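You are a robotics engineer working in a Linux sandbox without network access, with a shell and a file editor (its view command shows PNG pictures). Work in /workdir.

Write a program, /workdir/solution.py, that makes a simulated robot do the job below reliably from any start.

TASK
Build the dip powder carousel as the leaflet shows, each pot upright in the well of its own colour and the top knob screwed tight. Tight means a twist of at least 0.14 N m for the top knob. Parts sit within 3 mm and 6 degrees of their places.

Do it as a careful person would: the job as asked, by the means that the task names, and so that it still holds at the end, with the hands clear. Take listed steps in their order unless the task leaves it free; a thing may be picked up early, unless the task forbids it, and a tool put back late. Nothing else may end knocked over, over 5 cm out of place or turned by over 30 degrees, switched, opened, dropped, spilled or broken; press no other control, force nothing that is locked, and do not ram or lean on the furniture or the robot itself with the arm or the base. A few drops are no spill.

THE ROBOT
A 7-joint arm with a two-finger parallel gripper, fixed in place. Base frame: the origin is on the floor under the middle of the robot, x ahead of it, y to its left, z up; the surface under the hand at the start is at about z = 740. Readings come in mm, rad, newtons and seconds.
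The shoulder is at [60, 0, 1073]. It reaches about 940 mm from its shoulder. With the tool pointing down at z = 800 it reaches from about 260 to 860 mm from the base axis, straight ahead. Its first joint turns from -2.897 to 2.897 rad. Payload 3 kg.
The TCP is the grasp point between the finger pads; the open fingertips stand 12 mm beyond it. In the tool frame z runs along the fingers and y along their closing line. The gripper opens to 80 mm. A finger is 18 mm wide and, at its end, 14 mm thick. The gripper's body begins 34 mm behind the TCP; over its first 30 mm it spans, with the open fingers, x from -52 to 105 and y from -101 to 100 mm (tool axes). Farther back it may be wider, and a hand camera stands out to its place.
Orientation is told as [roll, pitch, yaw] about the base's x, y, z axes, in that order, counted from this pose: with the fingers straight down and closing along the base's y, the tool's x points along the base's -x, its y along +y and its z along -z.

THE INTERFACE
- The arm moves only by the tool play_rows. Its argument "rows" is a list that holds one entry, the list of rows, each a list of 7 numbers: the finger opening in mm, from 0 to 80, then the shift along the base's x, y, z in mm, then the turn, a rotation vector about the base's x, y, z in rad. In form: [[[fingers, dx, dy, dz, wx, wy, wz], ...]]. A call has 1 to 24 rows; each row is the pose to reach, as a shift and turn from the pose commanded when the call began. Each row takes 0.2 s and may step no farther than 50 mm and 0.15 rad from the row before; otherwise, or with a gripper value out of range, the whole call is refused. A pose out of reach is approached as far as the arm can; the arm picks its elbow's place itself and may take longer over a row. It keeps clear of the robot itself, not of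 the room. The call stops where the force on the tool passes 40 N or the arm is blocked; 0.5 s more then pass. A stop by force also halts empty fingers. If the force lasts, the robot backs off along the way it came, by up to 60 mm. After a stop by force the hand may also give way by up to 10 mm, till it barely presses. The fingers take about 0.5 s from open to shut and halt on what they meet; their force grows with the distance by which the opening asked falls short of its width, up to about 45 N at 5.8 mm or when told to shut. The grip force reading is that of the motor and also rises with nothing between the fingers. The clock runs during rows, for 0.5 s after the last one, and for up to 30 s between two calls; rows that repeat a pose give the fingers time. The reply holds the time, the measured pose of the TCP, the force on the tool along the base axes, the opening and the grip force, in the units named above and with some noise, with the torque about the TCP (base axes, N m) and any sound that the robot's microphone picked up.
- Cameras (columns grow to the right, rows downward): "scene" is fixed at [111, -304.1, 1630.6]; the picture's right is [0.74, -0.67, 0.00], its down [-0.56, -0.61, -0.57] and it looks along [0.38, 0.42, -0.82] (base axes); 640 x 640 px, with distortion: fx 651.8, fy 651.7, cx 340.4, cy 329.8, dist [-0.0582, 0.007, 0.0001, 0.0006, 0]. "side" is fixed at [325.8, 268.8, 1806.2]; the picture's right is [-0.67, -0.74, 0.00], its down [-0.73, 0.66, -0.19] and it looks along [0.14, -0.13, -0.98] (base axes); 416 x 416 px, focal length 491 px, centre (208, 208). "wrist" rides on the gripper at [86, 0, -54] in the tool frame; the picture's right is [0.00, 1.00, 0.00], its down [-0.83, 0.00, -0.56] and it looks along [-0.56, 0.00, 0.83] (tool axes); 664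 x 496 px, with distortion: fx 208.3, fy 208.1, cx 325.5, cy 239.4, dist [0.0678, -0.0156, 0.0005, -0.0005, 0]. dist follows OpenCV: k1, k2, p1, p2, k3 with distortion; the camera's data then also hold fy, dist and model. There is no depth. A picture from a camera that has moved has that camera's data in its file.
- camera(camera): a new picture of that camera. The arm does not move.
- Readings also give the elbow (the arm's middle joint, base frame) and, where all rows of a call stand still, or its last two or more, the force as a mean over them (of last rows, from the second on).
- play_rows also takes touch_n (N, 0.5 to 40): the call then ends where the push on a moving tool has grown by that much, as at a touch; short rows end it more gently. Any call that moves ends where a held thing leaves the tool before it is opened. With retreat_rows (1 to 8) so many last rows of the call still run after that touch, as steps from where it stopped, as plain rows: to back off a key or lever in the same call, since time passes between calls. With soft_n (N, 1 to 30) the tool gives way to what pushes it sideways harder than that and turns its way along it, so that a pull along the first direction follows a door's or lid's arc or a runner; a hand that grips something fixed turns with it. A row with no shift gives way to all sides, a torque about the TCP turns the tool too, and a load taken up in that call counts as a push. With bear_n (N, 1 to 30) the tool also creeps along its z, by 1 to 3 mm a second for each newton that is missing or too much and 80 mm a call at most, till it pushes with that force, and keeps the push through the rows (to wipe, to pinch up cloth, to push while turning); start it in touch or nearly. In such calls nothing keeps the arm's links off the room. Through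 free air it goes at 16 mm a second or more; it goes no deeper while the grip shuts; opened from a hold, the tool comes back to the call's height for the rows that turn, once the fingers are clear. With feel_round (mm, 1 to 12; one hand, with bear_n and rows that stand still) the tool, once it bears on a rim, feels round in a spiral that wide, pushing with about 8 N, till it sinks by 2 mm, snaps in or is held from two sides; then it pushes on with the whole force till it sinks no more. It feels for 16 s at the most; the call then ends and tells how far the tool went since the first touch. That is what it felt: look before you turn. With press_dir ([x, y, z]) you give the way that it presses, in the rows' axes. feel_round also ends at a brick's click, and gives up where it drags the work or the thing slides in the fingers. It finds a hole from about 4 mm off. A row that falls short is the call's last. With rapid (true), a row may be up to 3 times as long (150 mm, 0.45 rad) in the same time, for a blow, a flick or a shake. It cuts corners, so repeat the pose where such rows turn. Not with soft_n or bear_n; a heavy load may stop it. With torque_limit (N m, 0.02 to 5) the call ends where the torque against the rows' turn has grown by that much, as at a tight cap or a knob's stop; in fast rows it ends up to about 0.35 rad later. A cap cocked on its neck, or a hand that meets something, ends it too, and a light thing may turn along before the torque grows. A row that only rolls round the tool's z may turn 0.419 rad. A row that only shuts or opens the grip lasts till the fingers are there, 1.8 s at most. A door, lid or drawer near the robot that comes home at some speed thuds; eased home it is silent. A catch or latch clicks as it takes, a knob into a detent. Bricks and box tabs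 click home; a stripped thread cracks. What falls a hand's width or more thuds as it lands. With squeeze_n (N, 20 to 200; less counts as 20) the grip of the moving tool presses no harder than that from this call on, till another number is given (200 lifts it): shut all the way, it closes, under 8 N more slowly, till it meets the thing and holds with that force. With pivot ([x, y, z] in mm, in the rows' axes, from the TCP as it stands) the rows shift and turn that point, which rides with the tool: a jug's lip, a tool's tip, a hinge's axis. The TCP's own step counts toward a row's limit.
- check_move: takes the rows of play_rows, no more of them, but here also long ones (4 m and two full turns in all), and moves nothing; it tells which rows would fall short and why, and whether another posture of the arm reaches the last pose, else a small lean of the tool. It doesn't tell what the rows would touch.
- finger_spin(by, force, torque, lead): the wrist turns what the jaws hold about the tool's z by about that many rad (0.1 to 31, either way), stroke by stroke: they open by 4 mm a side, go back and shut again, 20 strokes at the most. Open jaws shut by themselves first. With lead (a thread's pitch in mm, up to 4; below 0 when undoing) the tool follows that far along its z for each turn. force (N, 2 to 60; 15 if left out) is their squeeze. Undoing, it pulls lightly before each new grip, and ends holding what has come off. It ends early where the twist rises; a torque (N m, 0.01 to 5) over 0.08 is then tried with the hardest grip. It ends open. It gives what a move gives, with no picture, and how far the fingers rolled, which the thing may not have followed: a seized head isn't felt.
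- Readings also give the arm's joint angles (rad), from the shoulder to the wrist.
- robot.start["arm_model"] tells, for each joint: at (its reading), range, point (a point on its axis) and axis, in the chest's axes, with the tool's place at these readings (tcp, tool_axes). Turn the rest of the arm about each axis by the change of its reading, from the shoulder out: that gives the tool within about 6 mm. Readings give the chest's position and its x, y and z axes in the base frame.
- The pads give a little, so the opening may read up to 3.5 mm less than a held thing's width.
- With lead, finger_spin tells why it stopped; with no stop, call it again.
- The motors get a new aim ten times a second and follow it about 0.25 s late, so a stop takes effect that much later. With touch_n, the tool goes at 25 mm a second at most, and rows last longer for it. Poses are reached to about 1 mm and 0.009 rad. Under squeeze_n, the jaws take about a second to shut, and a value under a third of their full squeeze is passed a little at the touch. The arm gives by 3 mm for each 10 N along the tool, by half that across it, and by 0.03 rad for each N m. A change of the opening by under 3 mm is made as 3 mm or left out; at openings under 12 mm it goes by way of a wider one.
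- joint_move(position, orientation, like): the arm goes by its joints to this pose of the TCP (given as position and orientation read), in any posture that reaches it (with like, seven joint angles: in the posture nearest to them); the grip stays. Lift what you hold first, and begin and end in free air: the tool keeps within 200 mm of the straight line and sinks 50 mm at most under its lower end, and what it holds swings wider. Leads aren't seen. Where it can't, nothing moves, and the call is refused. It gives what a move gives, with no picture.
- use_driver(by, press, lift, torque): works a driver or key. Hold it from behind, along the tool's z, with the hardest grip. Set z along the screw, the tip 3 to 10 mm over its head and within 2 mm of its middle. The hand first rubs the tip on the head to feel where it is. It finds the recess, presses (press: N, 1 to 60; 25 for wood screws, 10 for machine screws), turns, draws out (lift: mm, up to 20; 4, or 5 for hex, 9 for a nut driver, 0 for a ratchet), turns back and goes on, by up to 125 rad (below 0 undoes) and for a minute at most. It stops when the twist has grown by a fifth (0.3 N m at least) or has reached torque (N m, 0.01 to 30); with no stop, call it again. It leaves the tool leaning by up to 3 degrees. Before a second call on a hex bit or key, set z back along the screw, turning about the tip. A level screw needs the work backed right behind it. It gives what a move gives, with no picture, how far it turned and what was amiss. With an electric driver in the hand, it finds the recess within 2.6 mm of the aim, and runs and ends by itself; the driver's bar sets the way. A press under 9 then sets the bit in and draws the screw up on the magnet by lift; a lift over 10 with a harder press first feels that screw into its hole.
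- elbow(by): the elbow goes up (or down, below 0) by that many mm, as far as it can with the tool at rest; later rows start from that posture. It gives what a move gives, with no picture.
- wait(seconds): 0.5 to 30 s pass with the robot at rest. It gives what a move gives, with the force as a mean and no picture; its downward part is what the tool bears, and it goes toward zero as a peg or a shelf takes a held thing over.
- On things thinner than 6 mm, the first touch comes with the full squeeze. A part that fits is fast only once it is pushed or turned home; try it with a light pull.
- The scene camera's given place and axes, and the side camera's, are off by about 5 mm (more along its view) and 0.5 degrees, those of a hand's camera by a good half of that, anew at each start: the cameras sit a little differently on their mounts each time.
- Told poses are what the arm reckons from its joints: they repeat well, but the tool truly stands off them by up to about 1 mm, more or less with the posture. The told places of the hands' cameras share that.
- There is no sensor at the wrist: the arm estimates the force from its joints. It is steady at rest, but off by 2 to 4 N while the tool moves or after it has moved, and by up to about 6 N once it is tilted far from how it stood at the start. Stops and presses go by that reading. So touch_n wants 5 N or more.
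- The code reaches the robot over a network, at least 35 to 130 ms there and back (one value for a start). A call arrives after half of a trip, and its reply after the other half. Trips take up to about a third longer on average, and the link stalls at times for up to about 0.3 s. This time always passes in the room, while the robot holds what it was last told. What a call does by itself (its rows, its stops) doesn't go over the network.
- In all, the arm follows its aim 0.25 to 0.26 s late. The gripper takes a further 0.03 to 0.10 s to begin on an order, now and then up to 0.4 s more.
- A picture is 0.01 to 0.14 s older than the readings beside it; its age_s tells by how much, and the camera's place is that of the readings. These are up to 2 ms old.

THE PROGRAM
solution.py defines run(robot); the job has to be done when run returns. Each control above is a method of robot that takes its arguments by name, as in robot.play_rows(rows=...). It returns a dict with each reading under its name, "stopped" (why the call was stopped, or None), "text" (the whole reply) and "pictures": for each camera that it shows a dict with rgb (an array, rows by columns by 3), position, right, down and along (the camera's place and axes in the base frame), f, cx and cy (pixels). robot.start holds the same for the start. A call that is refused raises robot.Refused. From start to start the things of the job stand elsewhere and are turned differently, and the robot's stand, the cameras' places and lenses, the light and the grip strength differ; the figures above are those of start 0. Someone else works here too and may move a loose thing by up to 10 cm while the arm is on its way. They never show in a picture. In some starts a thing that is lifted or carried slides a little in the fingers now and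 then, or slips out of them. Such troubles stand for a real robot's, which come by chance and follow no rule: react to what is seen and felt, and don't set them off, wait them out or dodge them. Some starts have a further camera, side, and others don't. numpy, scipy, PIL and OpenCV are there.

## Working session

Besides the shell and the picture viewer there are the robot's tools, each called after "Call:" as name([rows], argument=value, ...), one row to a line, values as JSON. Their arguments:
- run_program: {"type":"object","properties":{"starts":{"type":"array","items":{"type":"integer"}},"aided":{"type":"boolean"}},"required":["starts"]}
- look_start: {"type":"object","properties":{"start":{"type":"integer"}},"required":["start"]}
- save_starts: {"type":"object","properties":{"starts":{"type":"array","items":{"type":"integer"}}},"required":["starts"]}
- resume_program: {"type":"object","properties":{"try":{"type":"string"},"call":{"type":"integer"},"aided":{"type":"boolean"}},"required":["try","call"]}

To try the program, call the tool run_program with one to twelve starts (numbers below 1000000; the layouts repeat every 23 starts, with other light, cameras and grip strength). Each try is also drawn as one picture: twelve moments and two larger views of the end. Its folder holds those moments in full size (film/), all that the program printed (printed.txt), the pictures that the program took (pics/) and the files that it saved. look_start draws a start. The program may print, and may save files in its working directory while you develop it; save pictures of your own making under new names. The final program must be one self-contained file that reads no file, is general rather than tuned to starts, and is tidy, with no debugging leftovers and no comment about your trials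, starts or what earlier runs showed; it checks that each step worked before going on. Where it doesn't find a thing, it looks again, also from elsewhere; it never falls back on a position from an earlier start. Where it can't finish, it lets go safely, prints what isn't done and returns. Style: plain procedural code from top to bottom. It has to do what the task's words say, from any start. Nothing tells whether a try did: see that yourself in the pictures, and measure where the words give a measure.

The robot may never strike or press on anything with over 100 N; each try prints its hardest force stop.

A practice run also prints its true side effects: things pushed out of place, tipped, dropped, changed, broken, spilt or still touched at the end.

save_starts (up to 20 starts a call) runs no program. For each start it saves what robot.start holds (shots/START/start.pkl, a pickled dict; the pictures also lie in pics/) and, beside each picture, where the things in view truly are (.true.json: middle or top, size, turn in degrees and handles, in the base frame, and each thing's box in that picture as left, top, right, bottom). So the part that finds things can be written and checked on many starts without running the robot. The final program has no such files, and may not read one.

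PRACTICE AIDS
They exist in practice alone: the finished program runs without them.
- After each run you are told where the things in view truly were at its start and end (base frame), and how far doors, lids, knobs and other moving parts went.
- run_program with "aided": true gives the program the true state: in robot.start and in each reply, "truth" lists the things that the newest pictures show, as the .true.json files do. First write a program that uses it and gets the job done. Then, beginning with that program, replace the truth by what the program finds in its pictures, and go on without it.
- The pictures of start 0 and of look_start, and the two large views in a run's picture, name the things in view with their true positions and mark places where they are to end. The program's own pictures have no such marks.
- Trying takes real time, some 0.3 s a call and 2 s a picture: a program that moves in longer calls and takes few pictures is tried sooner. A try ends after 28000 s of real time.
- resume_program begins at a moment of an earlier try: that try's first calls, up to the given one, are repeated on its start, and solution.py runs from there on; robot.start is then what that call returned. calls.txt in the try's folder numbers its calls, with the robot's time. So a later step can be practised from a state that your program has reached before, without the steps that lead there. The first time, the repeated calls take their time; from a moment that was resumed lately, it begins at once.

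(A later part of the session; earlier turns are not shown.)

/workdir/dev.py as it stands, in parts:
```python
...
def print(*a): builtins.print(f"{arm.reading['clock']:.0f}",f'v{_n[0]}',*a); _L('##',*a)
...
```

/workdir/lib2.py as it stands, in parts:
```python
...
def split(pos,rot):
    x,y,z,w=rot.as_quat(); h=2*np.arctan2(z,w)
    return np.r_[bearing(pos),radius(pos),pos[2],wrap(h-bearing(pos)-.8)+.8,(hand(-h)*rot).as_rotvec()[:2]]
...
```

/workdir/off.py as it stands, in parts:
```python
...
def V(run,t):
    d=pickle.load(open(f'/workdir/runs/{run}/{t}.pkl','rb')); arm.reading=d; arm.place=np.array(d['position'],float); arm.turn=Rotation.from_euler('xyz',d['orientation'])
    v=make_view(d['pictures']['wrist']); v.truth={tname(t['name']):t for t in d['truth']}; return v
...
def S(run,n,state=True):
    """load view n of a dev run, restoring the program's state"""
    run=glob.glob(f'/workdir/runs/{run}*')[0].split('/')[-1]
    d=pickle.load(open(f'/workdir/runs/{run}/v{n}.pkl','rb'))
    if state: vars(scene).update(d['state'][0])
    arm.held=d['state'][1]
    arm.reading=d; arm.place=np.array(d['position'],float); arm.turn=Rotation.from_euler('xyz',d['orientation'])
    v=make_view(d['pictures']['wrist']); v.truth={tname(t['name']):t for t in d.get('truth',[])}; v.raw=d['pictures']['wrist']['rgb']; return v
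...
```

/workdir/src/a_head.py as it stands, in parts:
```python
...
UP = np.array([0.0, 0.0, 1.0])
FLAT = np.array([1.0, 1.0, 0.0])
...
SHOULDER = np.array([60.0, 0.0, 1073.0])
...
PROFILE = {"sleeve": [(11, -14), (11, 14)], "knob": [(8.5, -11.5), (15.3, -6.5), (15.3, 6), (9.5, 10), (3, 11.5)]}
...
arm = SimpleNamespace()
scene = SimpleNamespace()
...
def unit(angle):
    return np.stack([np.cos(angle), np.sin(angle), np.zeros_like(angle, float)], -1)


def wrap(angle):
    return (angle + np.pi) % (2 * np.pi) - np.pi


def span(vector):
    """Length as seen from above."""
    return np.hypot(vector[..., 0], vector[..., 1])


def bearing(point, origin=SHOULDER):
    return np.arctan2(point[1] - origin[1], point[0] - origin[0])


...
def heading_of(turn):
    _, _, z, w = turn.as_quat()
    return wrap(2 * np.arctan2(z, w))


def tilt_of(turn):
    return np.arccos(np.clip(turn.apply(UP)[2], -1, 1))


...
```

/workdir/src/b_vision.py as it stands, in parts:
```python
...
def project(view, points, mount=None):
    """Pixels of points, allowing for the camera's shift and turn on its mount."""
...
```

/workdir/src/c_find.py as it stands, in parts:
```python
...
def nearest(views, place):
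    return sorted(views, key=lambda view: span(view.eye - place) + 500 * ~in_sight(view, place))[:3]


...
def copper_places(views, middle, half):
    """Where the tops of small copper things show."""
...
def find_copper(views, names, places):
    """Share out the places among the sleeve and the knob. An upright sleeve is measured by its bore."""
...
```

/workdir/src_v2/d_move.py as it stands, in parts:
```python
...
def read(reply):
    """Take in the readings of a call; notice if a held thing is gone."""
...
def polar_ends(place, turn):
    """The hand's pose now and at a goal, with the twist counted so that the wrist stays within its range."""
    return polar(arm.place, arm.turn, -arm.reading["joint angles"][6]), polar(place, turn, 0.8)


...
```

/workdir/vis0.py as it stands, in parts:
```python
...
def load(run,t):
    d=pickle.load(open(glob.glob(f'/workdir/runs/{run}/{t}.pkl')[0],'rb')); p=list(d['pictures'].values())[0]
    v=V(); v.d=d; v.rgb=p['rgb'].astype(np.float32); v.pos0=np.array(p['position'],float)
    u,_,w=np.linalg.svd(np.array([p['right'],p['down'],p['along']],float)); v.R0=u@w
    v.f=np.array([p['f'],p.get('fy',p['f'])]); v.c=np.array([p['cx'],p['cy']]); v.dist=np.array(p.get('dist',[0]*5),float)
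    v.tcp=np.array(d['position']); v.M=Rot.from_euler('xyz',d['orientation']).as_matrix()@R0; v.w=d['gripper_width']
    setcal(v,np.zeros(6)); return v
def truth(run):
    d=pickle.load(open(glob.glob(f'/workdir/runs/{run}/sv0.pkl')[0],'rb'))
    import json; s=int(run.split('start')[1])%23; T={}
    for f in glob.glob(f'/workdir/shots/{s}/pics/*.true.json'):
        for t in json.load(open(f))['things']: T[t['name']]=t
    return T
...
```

```bash
cd /workdir && cat > t24.py <<'EOF'
exec(open('off.py').read())
def bend(place, turn):
    fingers = turn.apply(-UP)
    wrist = place - 210 * fingers - SHOULDER
    outward = wrist - (wrist @ fingers) * fingers
    w = wrist - 88 * outward / np.linalg.norm(outward)
    d=np.linalg.norm(w)
    dip = np.arctan2(-w[2], span(w)) + np.arccos(np.clip((d*d+392.8**2-326.6**2)/(2*d*392.8),-1,1)) + 0.212
    out=w*FLAT/span(w)
    return np.arctan2(-fingers[2], fingers@out)-dip
import sys
for run in sys.argv[1:]:
    rows=[]
    for f in sorted(glob.glob(f'runs/{run}/v*.pkl'),key=lambda f:int(f.split('/v')[-1][:-4])):
        d=pickle.load(open(f,'rb')); p=np.array(d['position']); t=Rotation.from_euler('xyz',d['orientation']); q=np.array(d['joint angles'])
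        if abs(q[2])>0.5 or abs(q[4])>0.6 or bend(p,t)<-0.05:
            print(run,f.split('/')[-1][:-4],'d',int(span(p-SHOULDER)),'z',int(p[2]),'tilt %.2f tw %.2f'%(tilt_of(t),wrap(heading_of(t)-bearing(p))),'q6p %.2f'%bend(p,t),q)
EOF
python3 t24.py 020_start2 020_start8 021_start3 021_start4 021_start5 021_start10 021_start11 | cut -c1-150 | head -50; python3 t24.py 023_start0 023_start8 023_start10 023_start7| cut -c1-150 | head -40
```

```text
020_start2 v35 d 622 z 914 tilt 0.16 tw 0.57 q6p 0.61 [ 0.22  0.45  0.61  2.04 -0.27  0.62 -0.42]
020_start2 v39 d 621 z 915 tilt 0.16 tw 0.42 q6p 0.59 [ 0.31  0.41  0.52  2.05 -0.23  0.59 -0.29]
020_start2 v40 d 610 z 914 tilt 0.16 tw -0.01 q6p 0.55 [ 0.8   0.4   0.58  2.1  -0.38  0.58  0.26]
020_start2 v43 d 623 z 915 tilt 0.15 tw 0.42 q6p 0.60 [ 0.24  0.44  0.6   2.04 -0.31  0.62 -0.23]
020_start2 v44 d 620 z 914 tilt 0.16 tw -0.00 q6p 0.56 [ 1.    0.42  0.59  2.06 -0.41  0.59  0.28]
020_start2 v45 d 622 z 795 tilt 0.17 tw 0.00 q6p 0.33 [ 1.14  0.67  0.41  2.01 -0.6   0.4   0.41]
020_start2 v47 d 622 z 914 tilt 0.16 tw 0.42 q6p 0.59 [ 0.24  0.43  0.59  2.05 -0.28  0.6  -0.26]
020_start2 v48 d 492 z 915 tilt 0.16 tw 0.35 q6p 0.43 [ 0.29  0.08  0.9   2.52 -0.02  0.42 -0.36]
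020_start2 v51 d 621 z 914 tilt 0.16 tw 0.42 q6p 0.58 [ 0.19  0.45  0.64  2.05 -0.32  0.61 -0.23]
020_start8 v23 d 554 z 915 tilt 0.16 tw 0.57 q6p 0.52 [ 0.25  0.25  0.62  2.3  -0.1   0.52 -0.53]
020_start8 v27 d 555 z 914 tilt 0.16 tw 0.43 q6p 0.49 [ 0.28  0.24  0.59  2.3  -0.13  0.49 -0.36]
020_start8 v28 d 635 z 915 tilt 0.16 tw -0.01 q6p 0.58 [ 0.88  0.46  0.58  2.   -0.41  0.62  0.28]
020_start8 v31 d 555 z 915 tilt 0.16 tw 0.42 q6p 0.50 [ 0.11  0.28  0.76  2.3  -0.25  0.51 -0.28]
020_start8 v32 d 824 z 914 tilt 0.23 tw 0.17 q6p 0.92 [ 1.06  1.06  0.56  1.   -0.52  0.97  0.01]
020_start8 v33 d 825 z 795 tilt 0.23 tw 0.17 q6p 0.78 [ 1.11  1.26  0.5   0.92 -0.55  0.84  0.01]
020_start8 v34 d 555 z 834 tilt 0.23 tw -0.71 q6p 0.28 [ 0.84  0.39  0.13  2.28 -0.62  0.35  1.24]
020_start8 v35 d 555 z 914 tilt 0.23 tw 0.43 q6p 0.40 [-0.12  0.34  0.96  2.33 -0.39  0.43 -0.19]
020_start8 v36 d 506 z 915 tilt 0.16 tw -0.00 q6p 0.43 [ 0.17  0.18  1.09  2.47 -0.36  0.45  0.26]
020_start8 v37 d 506 z 801 tilt 0.16 tw -0.00 q6p 0.14 [ 0.61  0.48  0.56  2.39 -0.91  0.28  0.67]
020_start8 v38 d 555 z 834 tilt 0.16 tw -0.73 q6p 0.36 [ 0.56  0.43  0.41  2.24 -0.64  0.45  1.24]
020_start8 v39 d 555 z 915 tilt 0.16 tw 0.43 q6p 0.50 [-0.15  0.38  1.01  2.29 -0.48  0.55 -0.12]
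020_start8 v40 d 645 z 914 tilt 0.16 tw -1.22 q6p 0.77 [ 0.78  0.54  0.58  1.85 -0.58  0.87  1.62]
020_start8 v41 d 645 z 801 tilt 0.16 tw -1.22 q6p 0.56 [ 0.85  0.74  0.47  1.83 -0.75  0.7   1.75]
020_start8 v42 d 555 z 834 tilt 0.15 tw -0.58 q6p 0.34 [ 0.4   0.47  0.55  2.24 -0.74  0.46  1.14]
020_start8 v43 d 554 z 915 tilt 0.15 tw -0.58 q6p 0.53 [ 0.29  0.27  0.71  2.27 -0.48  0.59  0.94]
020_start8 v44 d 801 z 914 tilt 0.17 tw -0.00 q6p 0.94 [ 0.87  1.03  0.67  1.1  -0.65  1.04  0.26]
020_start8 v45 d 801 z 801 tilt 0.16 tw -0.00 q6p 0.80 [ 0.9   1.21  0.62  1.04 -0.72  0.91  0.28]
020_start8 v46 d 604 z 903 tilt 0.17 tw -0.00 q6p 0.50 [ 0.19  0.46  0.76  2.11 -0.56  0.58  0.38]
020_start8 v47 d 603 z 914 tilt 0.16 tw 0.00 q6p 0.53 [ 0.18  0.43  0.76  2.12 -0.52  0.59  0.35]
020_start8 v57 d 704 z 914 tilt 0.00 tw -0.01 q6p 0.96 [ 1.14  0.72  0.52  1.54 -0.4   1.    0.23]
020_start8 v64 d 555 z 914 tilt 0.23 tw 0.42 q6p 0.41 [ 0.06  0.28  0.8   2.34 -0.23  0.41 -0.29]
020_start8 v65 d 538 z 915 tilt 0.01 tw -0.00 q6p 0.69 [ 0.57  0.3   0.85  2.25 -0.34  0.72  0.24]
020_start8 v66 d 539 z 802 tilt 0.00 tw -0.00 q6p 0.44 [ 0.74  0.57  0.63  2.21 -0.65  0.54  0.45]
020_start8 v67 d 555 z 893 tilt 0.00 tw -0.73 q6p 0.67 [ 0.49  0.32  0.5   2.19 -0.25  0.68  0.9 ]
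020_start8 v68 d 553 z 914 tilt 0.01 tw 0.42 q6p 0.72 [ 0.2   0.31  0.7   2.19 -0.3   0.74 -0.21]
021_start3 v3 d 461 z 1020 tilt 0.20 tw -0.00 q6p 1.16 [ 0.57 -0.11  0.61  2.27  0.06  1.15 -0.04]
021_start3 v4 d 460 z 1020 tilt 0.20 tw 0.00 q6p 1.16 [ 0.79 -0.13  0.82  2.27  0.1   1.16 -0.08]
021_start3 v27 d 565 z 914 tilt 0.16 tw 0.43 q6p 0.51 [ 0.07  0.27  0.56  2.27 -0.13  0.51 -0.36]
021_start3 v28 d 484 z 915 tilt 0.16 tw -0.01 q6p 0.41 [ 0.47  0.04  0.84  2.56 -0.08  0.4   0.06]
021_start3 v29 d 485 z 800 tilt 0.16 tw 0.00 q6p 0.11 [ 0.81  0.41  0.38  2.48 -0.74  0.17  0.56]
021_start3 v31 d 567 z 915 tilt 0.15 tw 0.42 q6p 0.52 [-0.13  0.32  0.75  2.25 -0.28  0.53 -0.24]
021_start3 v35 d 567 z 915 tilt 0.16 tw 0.42 q6p 0.51 [ 0.09  0.27  0.54  2.26 -0.13  0.5  -0.35]
021_start3 v36 d 411 z 914 tilt 0.16 tw 0.52 q6p 0.40 [ 0.3  -0.21  0.79  2.75  0.53  0.45 -0.94]
021_start3 v39 d 567 z 915 tilt 0.16 tw 0.42 q6p 0.51 [ 0.09  0.27  0.54  2.26 -0.14  0.51 -0.35]
021_start3 v40 d 548 z 914 tilt 0.16 tw 0.52 q6p 0.50 [ 0.31  0.26  0.76  2.32 -0.18  0.51 -0.42]
021_start3 v57 d 519 z 915 tilt 0.00 tw 0.01 q6p 0.67 [ 0.78  0.2   0.7   2.32 -0.2   0.68  0.14]
021_start3 v65 d 431 z 915 tilt 0.00 tw -0.01 q6p 0.61 [ 0.48 -0.09  0.71  2.61  0.1   0.61 -0.07]
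021_start3 v69 d 615 z 915 tilt 0.00 tw 0.00 q6p 0.80 [ 0.56  0.45  0.55  1.95 -0.32  0.82  0.21]
021_start3 v72 d 566 z 915 tilt 0.01 tw 0.57 q6p 0.73 [ 0.11  0.31  0.55  2.15 -0.25  0.74 -0.41]
021_start3 v73 d 479 z 914 tilt 0.23 tw -0.00 q6p 0.63 [ 0.12  0.08  0.74  2.46  0.3   0.65 -0.29]
023_start0 v1 d 437 z 1019 tilt 0.20 tw 0.00 q6p 1.15 [ 0.42 -0.21 -0.74  2.35 -0.14  1.16  0.12]
023_start0 v2 d 436 z 1020 tilt 0.20 tw -0.01 q6p 1.15 [ 0.66 -0.19 -0.55  2.36 -0.1   1.15  0.09]
023_start0 v9 d 646 z 1019 tilt 0.05 tw 0.00 q6p 1.13 [ 0.37  0.43 -0.59  1.69  0.26  1.15 -0.16]
023_start0 v10 d 374 z 960 tilt 0.00 tw -1.30 q6p 0.74 [ 0.03 -0.4  -0.53  2.76 -0.29  0.76  1.51]
023_start0 v11 d 374 z 850 tilt 0.00 tw -0.40 q6p 0.35 [ 0.31 -0.02 -0.78  2.81 -0.05  0.34  0.43]
023_start0 v12 d 374 z 915 tilt 0.00 tw 0.50 q6p 0.58 [ 0.22 -0.3  -0.74  2.79 -0.36  0.6  -0.25]
023_start0 v13 d 374 z 850 tilt 0.00 tw 1.40 q6p 0.36 [ 0.36 -0.02 -0.82  2.81 -0.03  0.35 -1.38]
023_start0 v14 d 373 z 960 tilt 0.00 tw 2.30 q6p 0.74 [ 0.04 -0.4  -0.53  2.75 -0.29  0.76 -2.09]
023_start0 v25 d 476 z 1019 tilt 0.20 tw -0.00 q6p 1.17 [ 0.59 -0.05  0.52  2.22  0.03  1.16 -0.02]
023_start0 v26 d 686 z 1020 tilt 0.05 tw 0.00 q6p 1.21 [ 0.77  0.55  0.5   1.48 -0.27  1.23  0.15]
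023_start0 v40 d 399 z 1020 tilt 0.20 tw 0.00 q6p 1.15 [ 0.2  -0.33  0.58  2.46  0.18  1.16 -0.16]
023_start0 v41 d 607 z 1019 tilt 0.05 tw 0.00 q6p 1.08 [ 0.27  0.31  0.65  1.86 -0.21  1.09  0.14]
023_start0 v42 d 606 z 1020 tilt 0.05 tw 0.00 q6p 1.09 [ 0.1   0.28  0.52  1.86 -0.15  1.09  0.1 ]
023_start0 v55 d 436 z 1019 tilt 0.20 tw 0.00 q6p 1.15 [ 0.37 -0.19  0.57  2.35  0.11  1.15 -0.09]
023_start0 v56 d 646 z 1019 tilt 0.05 tw -0.00 q6p 1.14 [ 0.47  0.44  0.63  1.68 -0.28  1.16  0.17]
023_start0 v57 d 646 z 1020 tilt 0.05 tw 0.00 q6p 1.14 [ 0.29  0.41  0.51  1.68 -0.21  1.15  0.13]
023_start0 v62 d 391 z 793 tilt 0.40 tw 0.18 q6p -0.49 [ 1.91 -0.46 -2.41  2.87  0.41 -0.52 -0.67]
023_start8 v26 d 643 z 1019 tilt 0.20 tw 0.00 q6p 1.37 [ 1.32  0.53  0.59  1.52 -0.28  1.39  0.16]
023_start8 v27 d 730 z 1020 tilt 0.05 tw -0.01 q6p 1.32 [ 1.47  0.74  0.56  1.2  -0.37  1.35  0.18]
023_start8 v34 d 563 z 1019 tilt 0.20 tw 0.00 q6p 1.24 [ 2.49 -0.33 -2.22  1.89 -0.26  1.26  0.18]
023_start8 v35 d 563 z 1020 tilt 0.20 tw 0.00 q6p 1.25 [ 2.84 -0.37 -2.12  1.89 -0.3   1.28  0.22]
023_start8 v36 d 470 z 914 tilt 0.37 tw 0.00 q6p 1.10 [ 2.37 -0.62 -1.84  2.19 -0.5   1.2   0.37]
023_start8 v37 d 603 z 1020 tilt 0.20 tw 0.00 q6p 1.30 [ 2.77 -0.46 -2.31  1.71 -0.33  1.33  0.21]
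023_start8 v38 d 603 z 1020 tilt 0.20 tw -0.00 q6p 1.29 [ 2.86 -1.03 -1.62  1.66 -0.93  1.64  0.57]
023_start8 v39 d 470 z 915 tilt 0.36 tw -0.00 q6p 1.09 [ 2.33 -0.7  -1.8   2.19 -0.57  1.23  0.42]
023_start8 v40 d 643 z 1019 tilt 0.20 tw -0.00 q6p 1.36 [ 2.84 -0.75 -2.05  1.5  -0.61  1.5   0.36]
023_start8 v41 d 470 z 914 tilt 0.36 tw -0.00 q6p 1.09 [ 2.28 -0.96 -1.69  2.16 -0.79  1.38  0.58]
023_start8 v42 d 564 z 1020 tilt 0.21 tw -0.00 q6p 1.25 [ 2.79 -0.25 -2.56  1.89 -0.13  1.25  0.09]
023_start8 v43 d 563 z 1019 tilt 0.20 tw -0.00 q6p 1.23 [ 2.83 -0.37 -2.11  1.89 -0.32  1.27  0.23]
023_start8 v44 d 470 z 914 tilt 0.37 tw -0.00 q6p 1.10 [ 2.37 -0.62 -1.85  2.19 -0.49  1.2   0.36]
023_start8 v45 d 477 z 797 tilt 0.36 tw 0.01 q6p 0.85 [ 2.59 -0.83 -2.14  2.15 -0.72  1.03  0.44]
023_start8 v46 d 603 z 1019 tilt 0.20 tw 0.00 q6p 1.29 [ 2.58 -0.59 -2.05  1.7  -0.49  1.38  0.33]
023_start8 v47 d 602 z 1020 tilt 0.20 tw 0.00 q6p 1.29 [ 2.85 -1.04 -1.62  1.66 -0.94  1.65  0.57]
023_start8 v48 d 643 z 1019 tilt 0.20 tw -0.00 q6p 1.36 [ 2.82 -0.78 -2.02  1.49 -0.63  1.5   0.37]
023_start8 v49 d 563 z 1020 tilt 0.19 tw 0.00 q6p 1.23 [ 2.18 -0.66 -1.77  1.87 -0.62  1.39  0.43]
023_start8 v50 d 563 z 1019 tilt 0.20 tw -0.00 q6p 1.25 [ 2.85 -0.37 -2.13  1.89 -0.3   1.28  0.22]
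023_start8 v51 d 603 z 1019 tilt 0.20 tw 0.01 q6p 1.30 [ 2.82 -0.43 -2.38  1.71 -0.28  1.32  0.19]
023_start8 v52 d 603 z 1019 tilt 0.20 tw -0.00 q6p 1.29 [ 2.86 -1.07 -1.59  1.66 -0.97  1.68  0.59]
023_start8 v53 d 643 z 1020 tilt 0.20 tw 0.00 q6p 1.36 [ 2.83 -0.77 -2.03  1.49 -0.62  1.5   0.36]
023_start8 v54 d 563 z 1019 tilt 0.20 tw 0.00 q6p 1.25 [ 2.19 -0.65 -1.79  1.86 -0.59  1.4   0.41]
```

```bash
cd /workdir && grep -n -E ' (45[0-9]|46[0-2])\.[0-9] s' runs/023_start0/calls.txt | head -20; tail -12 runs/023_start0/log.txt | cut -c1-160; grep -E ' (27[0-9]|28[0-2])\.[0-9] s' runs/023_start8/calls.txt | head -20
cat > solution.py <<'EOF'
import numpy as np
def run(robot):
    r=robot.start
    def show(r): print(r['clock'],r['position'],r['orientation'],r['joint angles'],r['stopped'],[l for l in r['text'].split('\n') if 'reach' in l or 'short' in l])
    show(r)
    dz=1020-r['position'][2]; n=int(abs(dz)/20)+1
    r=robot.play_rows(rows=[[[0,0,0,dz*min((i+1)/n,1),0,0,0] for i in range(n+2)]]); show(r)
    p=r['position']; b=np.arctan2(p[1],p[0]-60)
    r=robot.joint_move(position=p,orientation=r['orientation'],like=[b,0.2,0,2,0,1,0]); show(r)
    print(r['text'])
EOF
```

```text
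240:240 450.5 s play_rows
241:241 452.4 s play_rows
242:242 455.9 s play_rows
243:243 456.6 s play_rows
244:244 457.4 s play_rows
245:245 458.2 s play_rows
246:246 459.0 s play_rows
247:247 459.7 s play_rows
248:248 461.0 s play_rows
249:249 461.8 s play_rows
250:250 462.6 s play_rows
474 ## seen sleeve (array([ 364.5, -131.9,  767.8]), np.float64(0.0), np.float64(0.95)) 0
474 ## sleeve: the arm fell short
474 > set_aside
474 > carry
476 ## sleeve: the arm fell short
476 > survey
477 ## sleeve: the arm fell short
477 ## seen sleeve (array([ 364.5, -131.9,  767.8]), np.float64(0.0), np.float64(0.95)) 0
478 ## sleeve: the arm fell short
478 > set_aside
478 > carry
480 ## sleeve: the arm fell short
145 271.0 s play_rows
146 273.4 s play_rows
147 273.4 s camera
148 275.6 s play_rows
149 276.7 s elbow
150 276.8 s camera
151 279.1 s play_rows
152 282.2 s play_rows
```

Call:
resume_program(try="023_start0", call=243)

```text
start 0: the program crashed; ended at 458 s after 2 calls; force stops 0; side effects: spin knob is still touched; picture: runs/024_start0/film.png
truly, at the start (base frame, mm): carousel foot middle [535.0, 54.0, 802.0], turned -79.0 degrees; red powder pot middle [464.0, 275.0, 763.0], turned -90.0 degrees; orange powder pot middle [340.0, 211.0, 763.0], turned -90.0 degrees; yellow powder pot middle [526.0, 339.0, 763.0], turned -90.0 degrees; green powder pot middle [326.0, 430.0, 757.0], turned -1.0 degrees; blue powder pot middle [532.0, 171.0, 762.0], turned -1.0 degrees; purple powder pot middle [402.0, 275.0, 763.0], turned -90.0 degrees; white turntable middle [398.0, -166.0, 756.0], turned -85.0 degrees; white powder pot middle [402.0, 211.0, 763.0], turned -90.0 degrees; pink powder pot middle [526.0, 275.0, 763.0], turned -90.0 degrees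; beige powder pot middle [340.0, 275.0, 763.0], turned -90.0 degrees; brown powder pot middle [464.0, 211.0, 763.0], turned -90.0 degrees; grey powder pot middle [518.0, 408.0, 757.0], turned -92.0 degrees; black powder pot middle [426.0, 387.0, 760.0], turned 148.0 degrees; teal turntable middle [585.0, -155.0, 756.0], turned -90.0 degrees; spacer sleeve middle [648.0, 229.0, 754.0], turned 51.0 degrees
truly, at the end (base frame, mm): carousel foot middle [535.0, 54.0, 802.0], turned -79.0 degrees; red powder pot middle [464.0, 275.0, 763.0], turned -90.0 degrees; orange powder pot middle [340.0, 211.0, 763.0], turned -90.0 degrees; yellow powder pot middle [526.0, 339.0, 763.0], turned -90.0 degrees; green powder pot middle [326.0, 430.0, 757.0], turned -1.0 degrees; blue powder pot middle [532.0, 171.0, 762.0], turned -1.0 degrees; purple powder pot middle [402.0, 275.0, 763.0], turned -90.0 degrees; white turntable middle [535.0, 55.0, 776.0], turned -24.0 degrees; white powder pot middle [402.0, 211.0, 763.0], turned -90.0 degrees; pink powder pot middle [526.0, 275.0, 763.0], turned -90.0 degrees; beige powder pot middle [340.0, 275.0, 763.0], turned -90.0 degrees; brown powder pot middle [464.0, 211.0, 763.0], turned -90.0 degrees; grey powder pot middle [518.0, 408.0, 757.0], turned -92.0 degrees; black powder pot middle [426.0, 387.0, 760.0], turned 148.0 degrees; teal turntable middle [585.0, -155.0, 756.0], turned -90.0 degrees; spacer sleeve middle [365.0, -134.0, 754.0], turned -1.0 degrees
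456.6 [407.2, -197.9, 839.6] [0.004, -0.016, -0.74] [2.34, -0.449, -2.782, 2.15, 2.854, -0.569, -2.635] None ['out of reach, approached as far as the arm can: row 1 (row 1: joint 5, 6 at its end (1 is at the shoulder); short by 10.0 mm and 0.017 rad)']
457.4 [405.7, -197.6, 847.2] [0.005, -0.024, -0.74] [2.325, -0.424, -2.768, 2.164, 2.857, -0.572, -2.637] None ['out of reach, approached as far as the arm can: row 1 (row 1: joint 5, 6 at its end (1 is at the shoulder); short by 11.0 mm and 0.017 rad)']
Traceback (most recent call last):
  File "solution.py", line 9, in run
    r=robot.joint_move(position=p,orientation=r['orientation'],like=[b,0.2,0,2,0,1,0]); show(r)
Refused: it found no way there; nothing moved
```

Call:
resume_program(try="023_start8", call=151)

```text
start 8: the program ran to its end; ended at 285 s after 2 calls; force stops 0; side effects: none; picture: runs/025_start8/film.png
truly, at the start (base frame, mm): carousel foot middle [416.0, 488.0, 802.0], turned -57.0 degrees; red powder pot middle [248.0, 617.0, 763.0], turned -48.0 degrees; orange powder pot middle [199.0, 486.0, 763.0], turned -48.0 degrees; yellow powder pot middle [218.0, 808.0, 757.0], turned 153.0 degrees; green powder pot middle [145.0, 630.0, 763.0], turned -94.0 degrees; blue powder pot middle [337.0, 610.0, 763.0], turned -48.0 degrees; purple powder pot middle [202.0, 575.0, 763.0], turned -48.0 degrees; white turntable middle [502.0, 254.0, 756.0], turned -45.0 degrees; white powder pot middle [245.0, 528.0, 763.0], turned -48.0 degrees; pink powder pot middle [294.0, 658.0, 763.0], turned -48.0 degrees; beige powder pot middle [140.0, 532.0, 763.0], turned 96.0 degrees; brown powder pot middle [291.0, 569.0, 763.0], turned -48.0 degrees; grey powder pot middle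 [72.0, 704.0, 757.0], turned 7.0 degrees; black powder pot middle [164.0, 747.0, 757.0], turned 40.0 degrees; teal turntable middle [621.0, 397.0, 756.0], turned -48.0 degrees; spacer sleeve middle [303.0, 763.0, 760.0], turned -167.0 degrees
truly, at the end (base frame, mm): carousel foot middle [416.0, 487.0, 802.0], turned -58.0 degrees; red powder pot middle [248.0, 617.0, 763.0], turned -48.0 degrees; orange powder pot middle [199.0, 486.0, 763.0], turned -48.0 degrees; yellow powder pot middle [218.0, 808.0, 757.0], turned 153.0 degrees; green powder pot middle [145.0, 630.0, 763.0], turned -94.0 degrees; blue powder pot middle [337.0, 610.0, 763.0], turned -48.0 degrees; purple powder pot middle [202.0, 575.0, 763.0], turned -48.0 degrees; white turntable middle [416.0, 487.0, 776.0], turned 24.0 degrees; white powder pot middle [245.0, 528.0, 763.0], turned -48.0 degrees; pink powder pot middle [294.0, 658.0, 763.0], turned -48.0 degrees; beige powder pot middle [140.0, 532.0, 763.0], turned 96.0 degrees; brown powder pot middle [291.0, 569.0, 763.0], turned -48.0 degrees; grey powder pot middle [72.0, 704.0, 757.0], turned 7.0 degrees; black powder pot middle [164.0, 747.0, 757.0], turned 40.0 degrees; teal turntable middle [621.0, 397.0, 756.0], turned -48.0 degrees; spacer sleeve middle [466.0, 222.0, 754.0], turned 115.0 degrees
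279.1 [410.3, 441.4, 1019.9] [0.002, 0.197, 0.895] [2.855, -0.962, -1.583, 1.834, -0.869, 1.574, 0.592] None ['out of reach, approached as far as the arm can: row 4 (row 4: joint 1 at its end (1 is at the shoulder); short by 6.0 mm and 0.017 rad)']
280.6 [410.5, 441.4, 1019.9] [0.002, 0.197, 0.895] [2.855, -0.962, -1.583, 1.834, -0.869, 1.574, 0.592] None []
284.6 [410.1, 441.9, 1019.2] [0.002, 0.197, 0.895] [0.909, 0.208, -0.01, 1.901, 0.005, 1.232, 0.002] None []
clock: 284.6
position: [410.1, 441.9, 1019.2]
orientation: [0.002, 0.197, 0.895]
contact_force: [2.4, 1.8, 0.4]
wrist_torque: [-0.09, 0.22, -0.01]
gripper_width: 0.0
grip_force: 23.1
joint angles: [0.909, 0.208, -0.01, 1.901, 0.005, 1.232, 0.002]
elbow: [149.9, 115.0, 1365.0]
chest position: [-0.1, 0.1, 1072.8]
chest axes: [[1.0, 0.0, 0.0], [0.0, 1.0, 0.0], [0.0, 0.0, 1.0]]
```

```bash
cd /workdir && cat > solution.py <<'EOF'
import numpy as np
from scipy.spatial.transform import Rotation
def run(robot):
    r=robot.start
    def show(r): print(r['clock'],r['position'],r['orientation'],r['joint angles'],r['stopped'],[l[50:130] for l in r['text'].split('\n') if 'reach' in l or 'short' in l])
    p=r['position']; b=np.arctan2(p[1],p[0]-60)
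    for z in (950,1020,1100,1200):
        try:
            r=robot.joint_move(position=[p[0],p[1],z],orientation=[0,0,b],like=[b,0.2,0,2,0,1,0]); show(r); break
        except robot.Refused as e: print(z,e)
EOF
python3 - <<'EOF'
import json,glob,numpy as np
for f in sorted(glob.glob('/workdir/shots/*/'),key=lambda f:int(f.split('/')[-2])):
    T={}
    for g in glob.glob(f+'**/*.true.json',recursive=True):
        d=json.load(open(g)); d=d if isinstance(d,list) else d.get('things',d)
        for t in d: T[t['name']]=t
    D={n:np.hypot((t.get('centre') or t.get('middle') or t.get('top'))[0]-60,(t.get('centre') or t.get('middle') or t.get('top'))[1]) for n,t in T.items()}
    print(f.split('/')[-2],'pots',sorted(int(v) for n,v in D.items() if 'pot' in n)[:3],{n[:9]:int(v) for n,v in D.items() if 'pot' not in n})
EOF
```

```text
0 pots [350, 392, 401] {'carousel ': 478, 'white tur': 376, 'teal turn': 547, 'spacer sl': 631}
1 pots [473, 497, 523] {'carousel ': 682, 'white tur': 526, 'teal turn': 718, 'spacer sl': 756}
2 pots [491, 521, 548] {'carousel ': 670, 'white tur': 533, 'teal turn': 710, 'spacer sl': 803}
3 pots [410, 431, 480] {'carousel ': 615, 'white tur': 513, 'teal turn': 707, 'spacer sl': 783}
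4 pots [311, 328, 378] {'carousel ': 456, 'white tur': 386, 'teal turn': 563, 'spacer sl': 590}
5 pots [403, 438, 456] {'carousel ': 518, 'white tur': 434, 'teal turn': 614, 'spacer sl': 703}
6 pots [511, 578, 593] {'carousel ': 612, 'white tur': 495, 'teal turn': 685, 'spacer sl': 774}
7 pots [426, 447, 483] {'carousel ': 572, 'white tur': 507, 'teal turn': 673, 'spacer sl': 734}
8 pots [505, 537, 559] {'carousel ': 604, 'white tur': 509, 'teal turn': 687, 'spacer sl': 800}
9 pots [492, 545, 569] {'carousel ': 653, 'white tur': 512, 'teal turn': 701, 'spacer sl': 761}
10 pots [391, 429, 445] {'carousel ': 498, 'white tur': 403, 'teal turn': 591, 'spacer sl': 691}
11 pots [422, 470, 481] {'carousel ': 589, 'white tur': 408, 'teal turn': 598, 'spacer sl': 711}
```

Call:
resume_program(try="023_start0", call=243)

```text
start 0: the program ran to its end; ended at 457 s after 4 calls; force stops 0; side effects: spin knob is still touched; picture: runs/026_start0/film.png
truly, at the start (base frame, mm): carousel foot middle [535.0, 54.0, 802.0], turned -79.0 degrees; red powder pot middle [464.0, 275.0, 763.0], turned -90.0 degrees; orange powder pot middle [340.0, 211.0, 763.0], turned -90.0 degrees; yellow powder pot middle [526.0, 339.0, 763.0], turned -90.0 degrees; green powder pot middle [326.0, 430.0, 757.0], turned -1.0 degrees; blue powder pot middle [532.0, 171.0, 762.0], turned -1.0 degrees; purple powder pot middle [402.0, 275.0, 763.0], turned -90.0 degrees; white turntable middle [398.0, -166.0, 756.0], turned -85.0 degrees; white powder pot middle [402.0, 211.0, 763.0], turned -90.0 degrees; pink powder pot middle [526.0, 275.0, 763.0], turned -90.0 degrees; beige powder pot middle [340.0, 275.0, 763.0], turned -90.0 degrees; brown powder pot middle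 [464.0, 211.0, 763.0], turned -90.0 degrees; grey powder pot middle [518.0, 408.0, 757.0], turned -92.0 degrees; black powder pot middle [426.0, 387.0, 760.0], turned 148.0 degrees; teal turntable middle [585.0, -155.0, 756.0], turned -90.0 degrees; spacer sleeve middle [648.0, 229.0, 754.0], turned 51.0 degrees
truly, at the end (base frame, mm): carousel foot middle [535.0, 54.0, 802.0], turned -79.0 degrees; red powder pot middle [464.0, 275.0, 763.0], turned -90.0 degrees; orange powder pot middle [340.0, 211.0, 763.0], turned -90.0 degrees; yellow powder pot middle [526.0, 339.0, 763.0], turned -90.0 degrees; green powder pot middle [326.0, 430.0, 757.0], turned -1.0 degrees; blue powder pot middle [532.0, 171.0, 762.0], turned -1.0 degrees; purple powder pot middle [402.0, 275.0, 763.0], turned -90.0 degrees; white turntable middle [535.0, 55.0, 776.0], turned -24.0 degrees; white powder pot middle [402.0, 211.0, 763.0], turned -90.0 degrees; pink powder pot middle [526.0, 275.0, 763.0], turned -90.0 degrees; beige powder pot middle [340.0, 275.0, 763.0], turned -90.0 degrees; brown powder pot middle [464.0, 211.0, 763.0], turned -90.0 degrees; grey powder pot middle [518.0, 408.0, 757.0], turned -92.0 degrees; black powder pot middle [426.0, 387.0, 760.0], turned 148.0 degrees; teal turntable middle [585.0, -155.0, 756.0], turned -90.0 degrees; spacer sleeve middle [365.0, -134.0, 754.0], turned -1.0 degrees
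950 it found no way there; nothing moved
1020 it found no way there; nothing moved
1100 it found no way there; nothing moved
1200 it found no way there; nothing moved
```

```bash
cd /workdir && sed -i 's/if abs(q\[2\])>0.5 or abs(q\[4\])>0.6 or bend(p,t)<-0.05:/if abs(q[2])>1.2 or abs(q[4])>0.9 or bend(p,t)<0.1:/' t24.py && python3 t24.py 021_start4 021_start10 021_start5 021_start11 021_start9 017_start0| cut -c1-150 | head -50
```

```text
021_start4 v21 d 410 z 800 tilt 0.16 tw 0.17 q6p -0.01 [ 0.45  0.24  0.12  2.76 -0.01 -0.02 -0.18]
021_start4 v23 d 406 z 915 tilt 0.16 tw 0.59 q6p 0.41 [-2.29  0.31  2.07  2.77 -0.41  0.43 -0.35]
021_start4 v24 d 493 z 914 tilt 0.28 tw 0.35 q6p 0.26 [-1.6  -0.12  1.98  2.55  0.62  0.33 -0.85]
021_start4 v25 d 493 z 801 tilt 0.16 tw 0.35 q6p 0.14 [-1.96 -0.52  2.41  2.39  1.14  0.4  -1.2 ]
021_start4 v26 d 407 z 834 tilt 0.16 tw -0.75 q6p 0.16 [-1.6  -0.54  1.92  2.67  1.11  0.4   0.03]
021_start4 v27 d 407 z 915 tilt 0.16 tw 0.44 q6p 0.39 [-1.23 -0.43  1.25  2.72  0.9   0.59 -1.1 ]
021_start4 v28 d 453 z 915 tilt 0.16 tw -0.00 q6p 0.38 [-0.6  -0.22  1.38  2.63  0.5   0.43 -0.35]
021_start4 v29 d 452 z 801 tilt 0.16 tw 0.00 q6p 0.05 [-1.62 -0.42  2.52  2.53  1.09  0.23 -0.82]
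021_start4 v30 d 407 z 834 tilt 0.17 tw -0.72 q6p 0.15 [-1.57 -0.6   1.9   2.66  1.2   0.45 -0.05]
021_start4 v31 d 408 z 915 tilt 0.16 tw 0.44 q6p 0.39 [-1.3  -0.52  1.32  2.71  1.01  0.66 -1.18]
021_start4 v32 d 657 z 914 tilt 0.16 tw -0.00 q6p 0.62 [-2.06 -0.49  2.68  1.92  0.35  0.64 -0.22]
021_start4 v33 d 656 z 796 tilt 0.16 tw 0.00 q6p 0.40 [-1.9  -0.82  2.52  1.85  0.83  0.57 -0.53]
021_start4 v34 d 407 z 833 tilt 0.16 tw -0.74 q6p 0.16 [-1.62 -0.52  1.93  2.67  1.08  0.39  0.04]
021_start4 v35 d 406 z 915 tilt 0.16 tw 0.44 q6p 0.39 [-1.22 -0.41  1.23  2.73  0.89  0.58 -1.1 ]
021_start4 v37 d 311 z 801 tilt 0.17 tw 0.70 q6p -0.10 [-0.08  0.15  0.71  2.89  1.31 -0.02 -1.81]
021_start4 v39 d 406 z 914 tilt 0.15 tw 0.44 q6p 0.40 [-2.18  0.38  1.95  2.76 -0.61  0.47 -0.04]
021_start4 v40 d 463 z 915 tilt 0.16 tw 0.35 q6p 0.40 [-1.32  0.12  1.78  2.62 -0.15  0.4  -0.27]
021_start4 v41 d 462 z 801 tilt 0.16 tw 0.35 q6p 0.09 [-0.17  0.4   0.52  2.54 -0.76  0.16  0.18]
021_start10 v27 d 448 z 915 tilt 0.17 tw 0.44 q6p 0.40 [-1.85  0.2   1.83  2.66 -0.3   0.41 -0.25]
021_start10 v28 d 509 z 915 tilt 0.16 tw -0.00 q6p 0.43 [-1.14 -0.23  2.    2.46  0.45  0.47 -0.32]
021_start10 v29 d 510 z 801 tilt 0.16 tw -0.00 q6p 0.15 [-1.57 -0.52  2.52  2.36  0.98  0.32 -0.72]
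021_start10 v30 d 450 z 835 tilt 0.16 tw -0.75 q6p 0.21 [-1.56 -0.65  1.96  2.53  1.13  0.5   0.03]
021_start10 v31 d 450 z 915 tilt 0.16 tw 0.43 q6p 0.40 [-1.36 -0.38  1.49  2.6   0.85  0.58 -1.06]
021_start10 v32 d 700 z 915 tilt 0.16 tw -0.52 q6p 0.73 [-2.18 -0.6   2.8   1.71  0.16  0.73  0.45]
021_start10 v33 d 701 z 795 tilt 0.17 tw -0.53 q6p 0.53 [-1.93 -0.93  2.52  1.65  0.67  0.64  0.18]
021_start10 v34 d 449 z 834 tilt 0.16 tw -0.74 q6p 0.21 [-1.77 -0.42  2.14  2.58  0.77  0.31  0.25]
021_start10 v35 d 450 z 915 tilt 0.15 tw 0.44 q6p 0.42 [-1.23 -0.2   1.35  2.62  0.57  0.49 -0.88]
021_start10 v37 d 392 z 802 tilt 0.16 tw 0.18 q6p -0.04 [ 0.41  0.21  0.1   2.81 -0.23 -0.04 -0.02]
021_start5 v37 d 437 z 794 tilt 0.16 tw -0.34 q6p 0.02 [ 0.88  0.31  0.07  2.61 -0.79  0.08  1.  ]
021_start5 v39 d 468 z 915 tilt 0.16 tw 0.43 q6p 0.42 [-0.58 -0.07  1.44  2.59  0.33  0.43 -0.7 ]
021_start5 v43 d 469 z 915 tilt 0.16 tw 0.43 q6p 0.42 [-0.47 -0.04  1.32  2.59  0.25  0.42 -0.64]
021_start5 v49 d 403 z 801 tilt 0.16 tw 0.17 q6p -0.02 [ 0.91  0.25  0.24  2.74 -0.64  0.    0.29]
021_start5 v51 d 469 z 915 tilt 0.16 tw 0.43 q6p 0.42 [-0.49 -0.03  1.33  2.59  0.25  0.42 -0.64]
021_start5 v77 d 438 z 915 tilt 0.01 tw -0.00 q6p 0.61 [ 0.2  -0.17  1.28  2.59  0.26  0.62 -0.19]
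021_start11 v37 d 424 z 802 tilt 0.16 tw -0.00 q6p 0.01 [ 1.05  0.28  0.2   2.68 -0.66  0.04  0.5 ]
021_start9 v41 d 850 z 797 tilt 0.35 tw -3.14 q6p 0.66 [ 1.07  1.4   0.73  0.81 -0.92  0.81 -2.85]
021_start9 v53 d 472 z 795 tilt 0.16 tw 0.00 q6p 0.07 [ 0.34  0.35  0.09  2.56 -0.27  0.07  0.21]
021_start9 v61 d 490 z 798 tilt 0.32 tw -0.01 q6p -0.00 [ 0.53  0.46  0.59  2.54  0.02  0.01 -0.17]
021_start9 v146 d 849 z 914 tilt 0.35 tw -3.14 q6p 0.78 [ 0.78  1.2   0.84  0.94 -0.92  0.94 -2.83]
021_start9 v177 d 849 z 913 tilt 0.35 tw 3.14 q6p 0.78 [ 0.78  1.21  0.85  0.93 -0.93  0.95 -2.83]
021_start9 v208 d 849 z 914 tilt 0.35 tw -3.14 q6p 0.78 [ 0.78  1.21  0.85  0.93 -0.93  0.95 -2.83]
017_start0 v25 d 501 z 915 tilt 0.25 tw -1.58 q6p 0.54 [-1.85 -0.17  2.17  2.41  0.65  0.65  1.04]
017_start0 v26 d 499 z 798 tilt 0.22 tw -1.57 q6p 0.23 [-2.1  -0.51  2.48  2.34  1.13  0.54  0.66]
017_start0 v27 d 429 z 915 tilt 0.10 tw -0.59 q6p 0.49 [-1.87  0.21  2.01  2.66 -0.48  0.54  0.96]
017_start0 v28 d 430 z 833 tilt 0.10 tw -0.59 q6p 0.24 [-2.   -0.25  2.3   2.66  0.46  0.27  0.29]
017_start0 v29 d 430 z 822 tilt 0.10 tw 0.60 q6p 0.21 [-2.09 -0.34  2.28  2.6   0.94  0.38 -1.31]
017_start0 v30 d 430 z 915 tilt 0.10 tw 0.59 q6p 0.50 [-1.19 -0.29  1.29  2.64  0.62  0.59 -1.06]
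017_start0 v31 d 506 z 915 tilt 0.10 tw 0.00 q6p 0.51 [-1.05 -0.19  2.1   2.43  0.32  0.53 -0.23]
017_start0 v32 d 507 z 796 tilt 0.10 tw 0.00 q6p 0.22 [-1.39 -0.52  2.53  2.35  0.86  0.36 -0.62]
017_start0 v36 d 429 z 915 tilt 0.10 tw 0.59 q6p 0.49 [-1.83  0.36  1.78  2.65 -0.56  0.56 -0.21]
```

```bash
cd /workdir && grep -n -B8 -A6 'something is in the way' runs/023_start7/log.txt | cut -c1-190 | tail -32; grep -c 'in the way' runs/02[01]_*/log.txt
```

```text
220-819 ## seen knob (array([529.8, 149.6, 764.4]), np.float64(0.0), np.float64(0.55)) None
221-837 look 122 [530.  150.2 914.8] 
222-846 look 123 [530.1 150.4 789.2] 
223-850    grip twist 0 lean 0
224-858    width 29.2 22.6
225-858 > set_aside
226-858 > carry
227-864 stop [499.0, 154.4, 789.2] [-1.8, 0.3, 3.8] 29.1 22.4 stopped in row 11: the force on the tool changed by as much  []
228:864 ## knob: something is in the way
229-864 ## UPRIGHT knob
230-864 look 124 [499.  154.4 789.2] 
runs/020_start2/log.txt:0
runs/020_start8/log.txt:0
runs/021_start10/log.txt:0
runs/021_start11/log.txt:0
runs/021_start3/log.txt:0
runs/021_start4/log.txt:0
runs/021_start5/log.txt:0
runs/021_start9/log.txt:0
```

```bash
cd /workdir && cat > t25.py <<'EOF'
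exec(open('off.py').read())
v=S('023_start7',124)
print(arm.place,arm.reading['orientation'],arm.reading['joint angles'])
for n,t in v.truth.items():
    if span(np.array(t['centre'])-arm.place)<170: print(n,t['centre'],t['tilt'])
for n,t in scene.things.items():
    if span(t.top-arm.place)<170: print('  ',n,t.top)
EOF
python3 t25.py; grep -n 'seen knob' runs/023_start0/log.txt | cut -c1-160
```

```text
[499.  154.4 789.2] [0.002, 0.004, 0.039] [0.475, 0.361, -0.113, 2.489, 0.143, 0.3, 0.194]
sleeve [500.0, 154.0, 754.0] 0
79:304 ## seen knob (array([ 389.3, -200.2,  764. ]), np.float64(0.0), np.float64(0.67)) None
107:406 ## seen knob (array([ 399.4, -195.1,  763. ]), np.float64(0.0), np.float64(0.42)) None
118:457 ## seen knob None None
121:457 ## seen knob None None
124:458 ## seen knob None None
127:459 ## seen knob None None
```

```bash
cd /workdir && cat > t25.py <<'EOF'
exec(open('off.py').read())
S('023_start7',122)
print({n:t.top for n,t in scene.things.items() if n in PROFILE})
vs=[S('023_start7',n,False) for n in range(113,122)]
area=vs, SHOULDER + 550 * unit(scene.middle), 600
for n in PROFILE: scene.things.pop(n,None)
P=copper_places(*area); print(P)
print([(t.name,t.top,t.support) for t in find_copper(vs,list(PROFILE),P)])
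v=nearest(vs,np.array([500,154,760.]))[0]
px=project(v,np.array([[515,152,760.]]))[0].astype(int)
from PIL import Image
ims=[]
for v in nearest(vs,np.array([500,154,760.])):
    px=project(v,np.array([[515,152,760.]]))[0].astype(int)
    ims.append(np.array(Image.fromarray(v.raw).crop((px[0]-50,px[1]-50,px[0]+50,px[1]+50)).resize((300,300),Image.BICUBIC)))
Image.fromarray(np.hstack(ims)).save('tmp/a.png')
EOF
python3 t25.py
```

```text
{'knob': array([529.76, 149.56, 764.35])}
[array([529.55, 150.28, 766.  ]), array([-146.45,  894.28,  766.  ]), array([-166.45,  300.28,  766.  ]), array([245.55, 146.28, 766.  ])]
[('knob', array([529.76, 149.56, 764.35]), np.float64(0.5529817744474561))]
```

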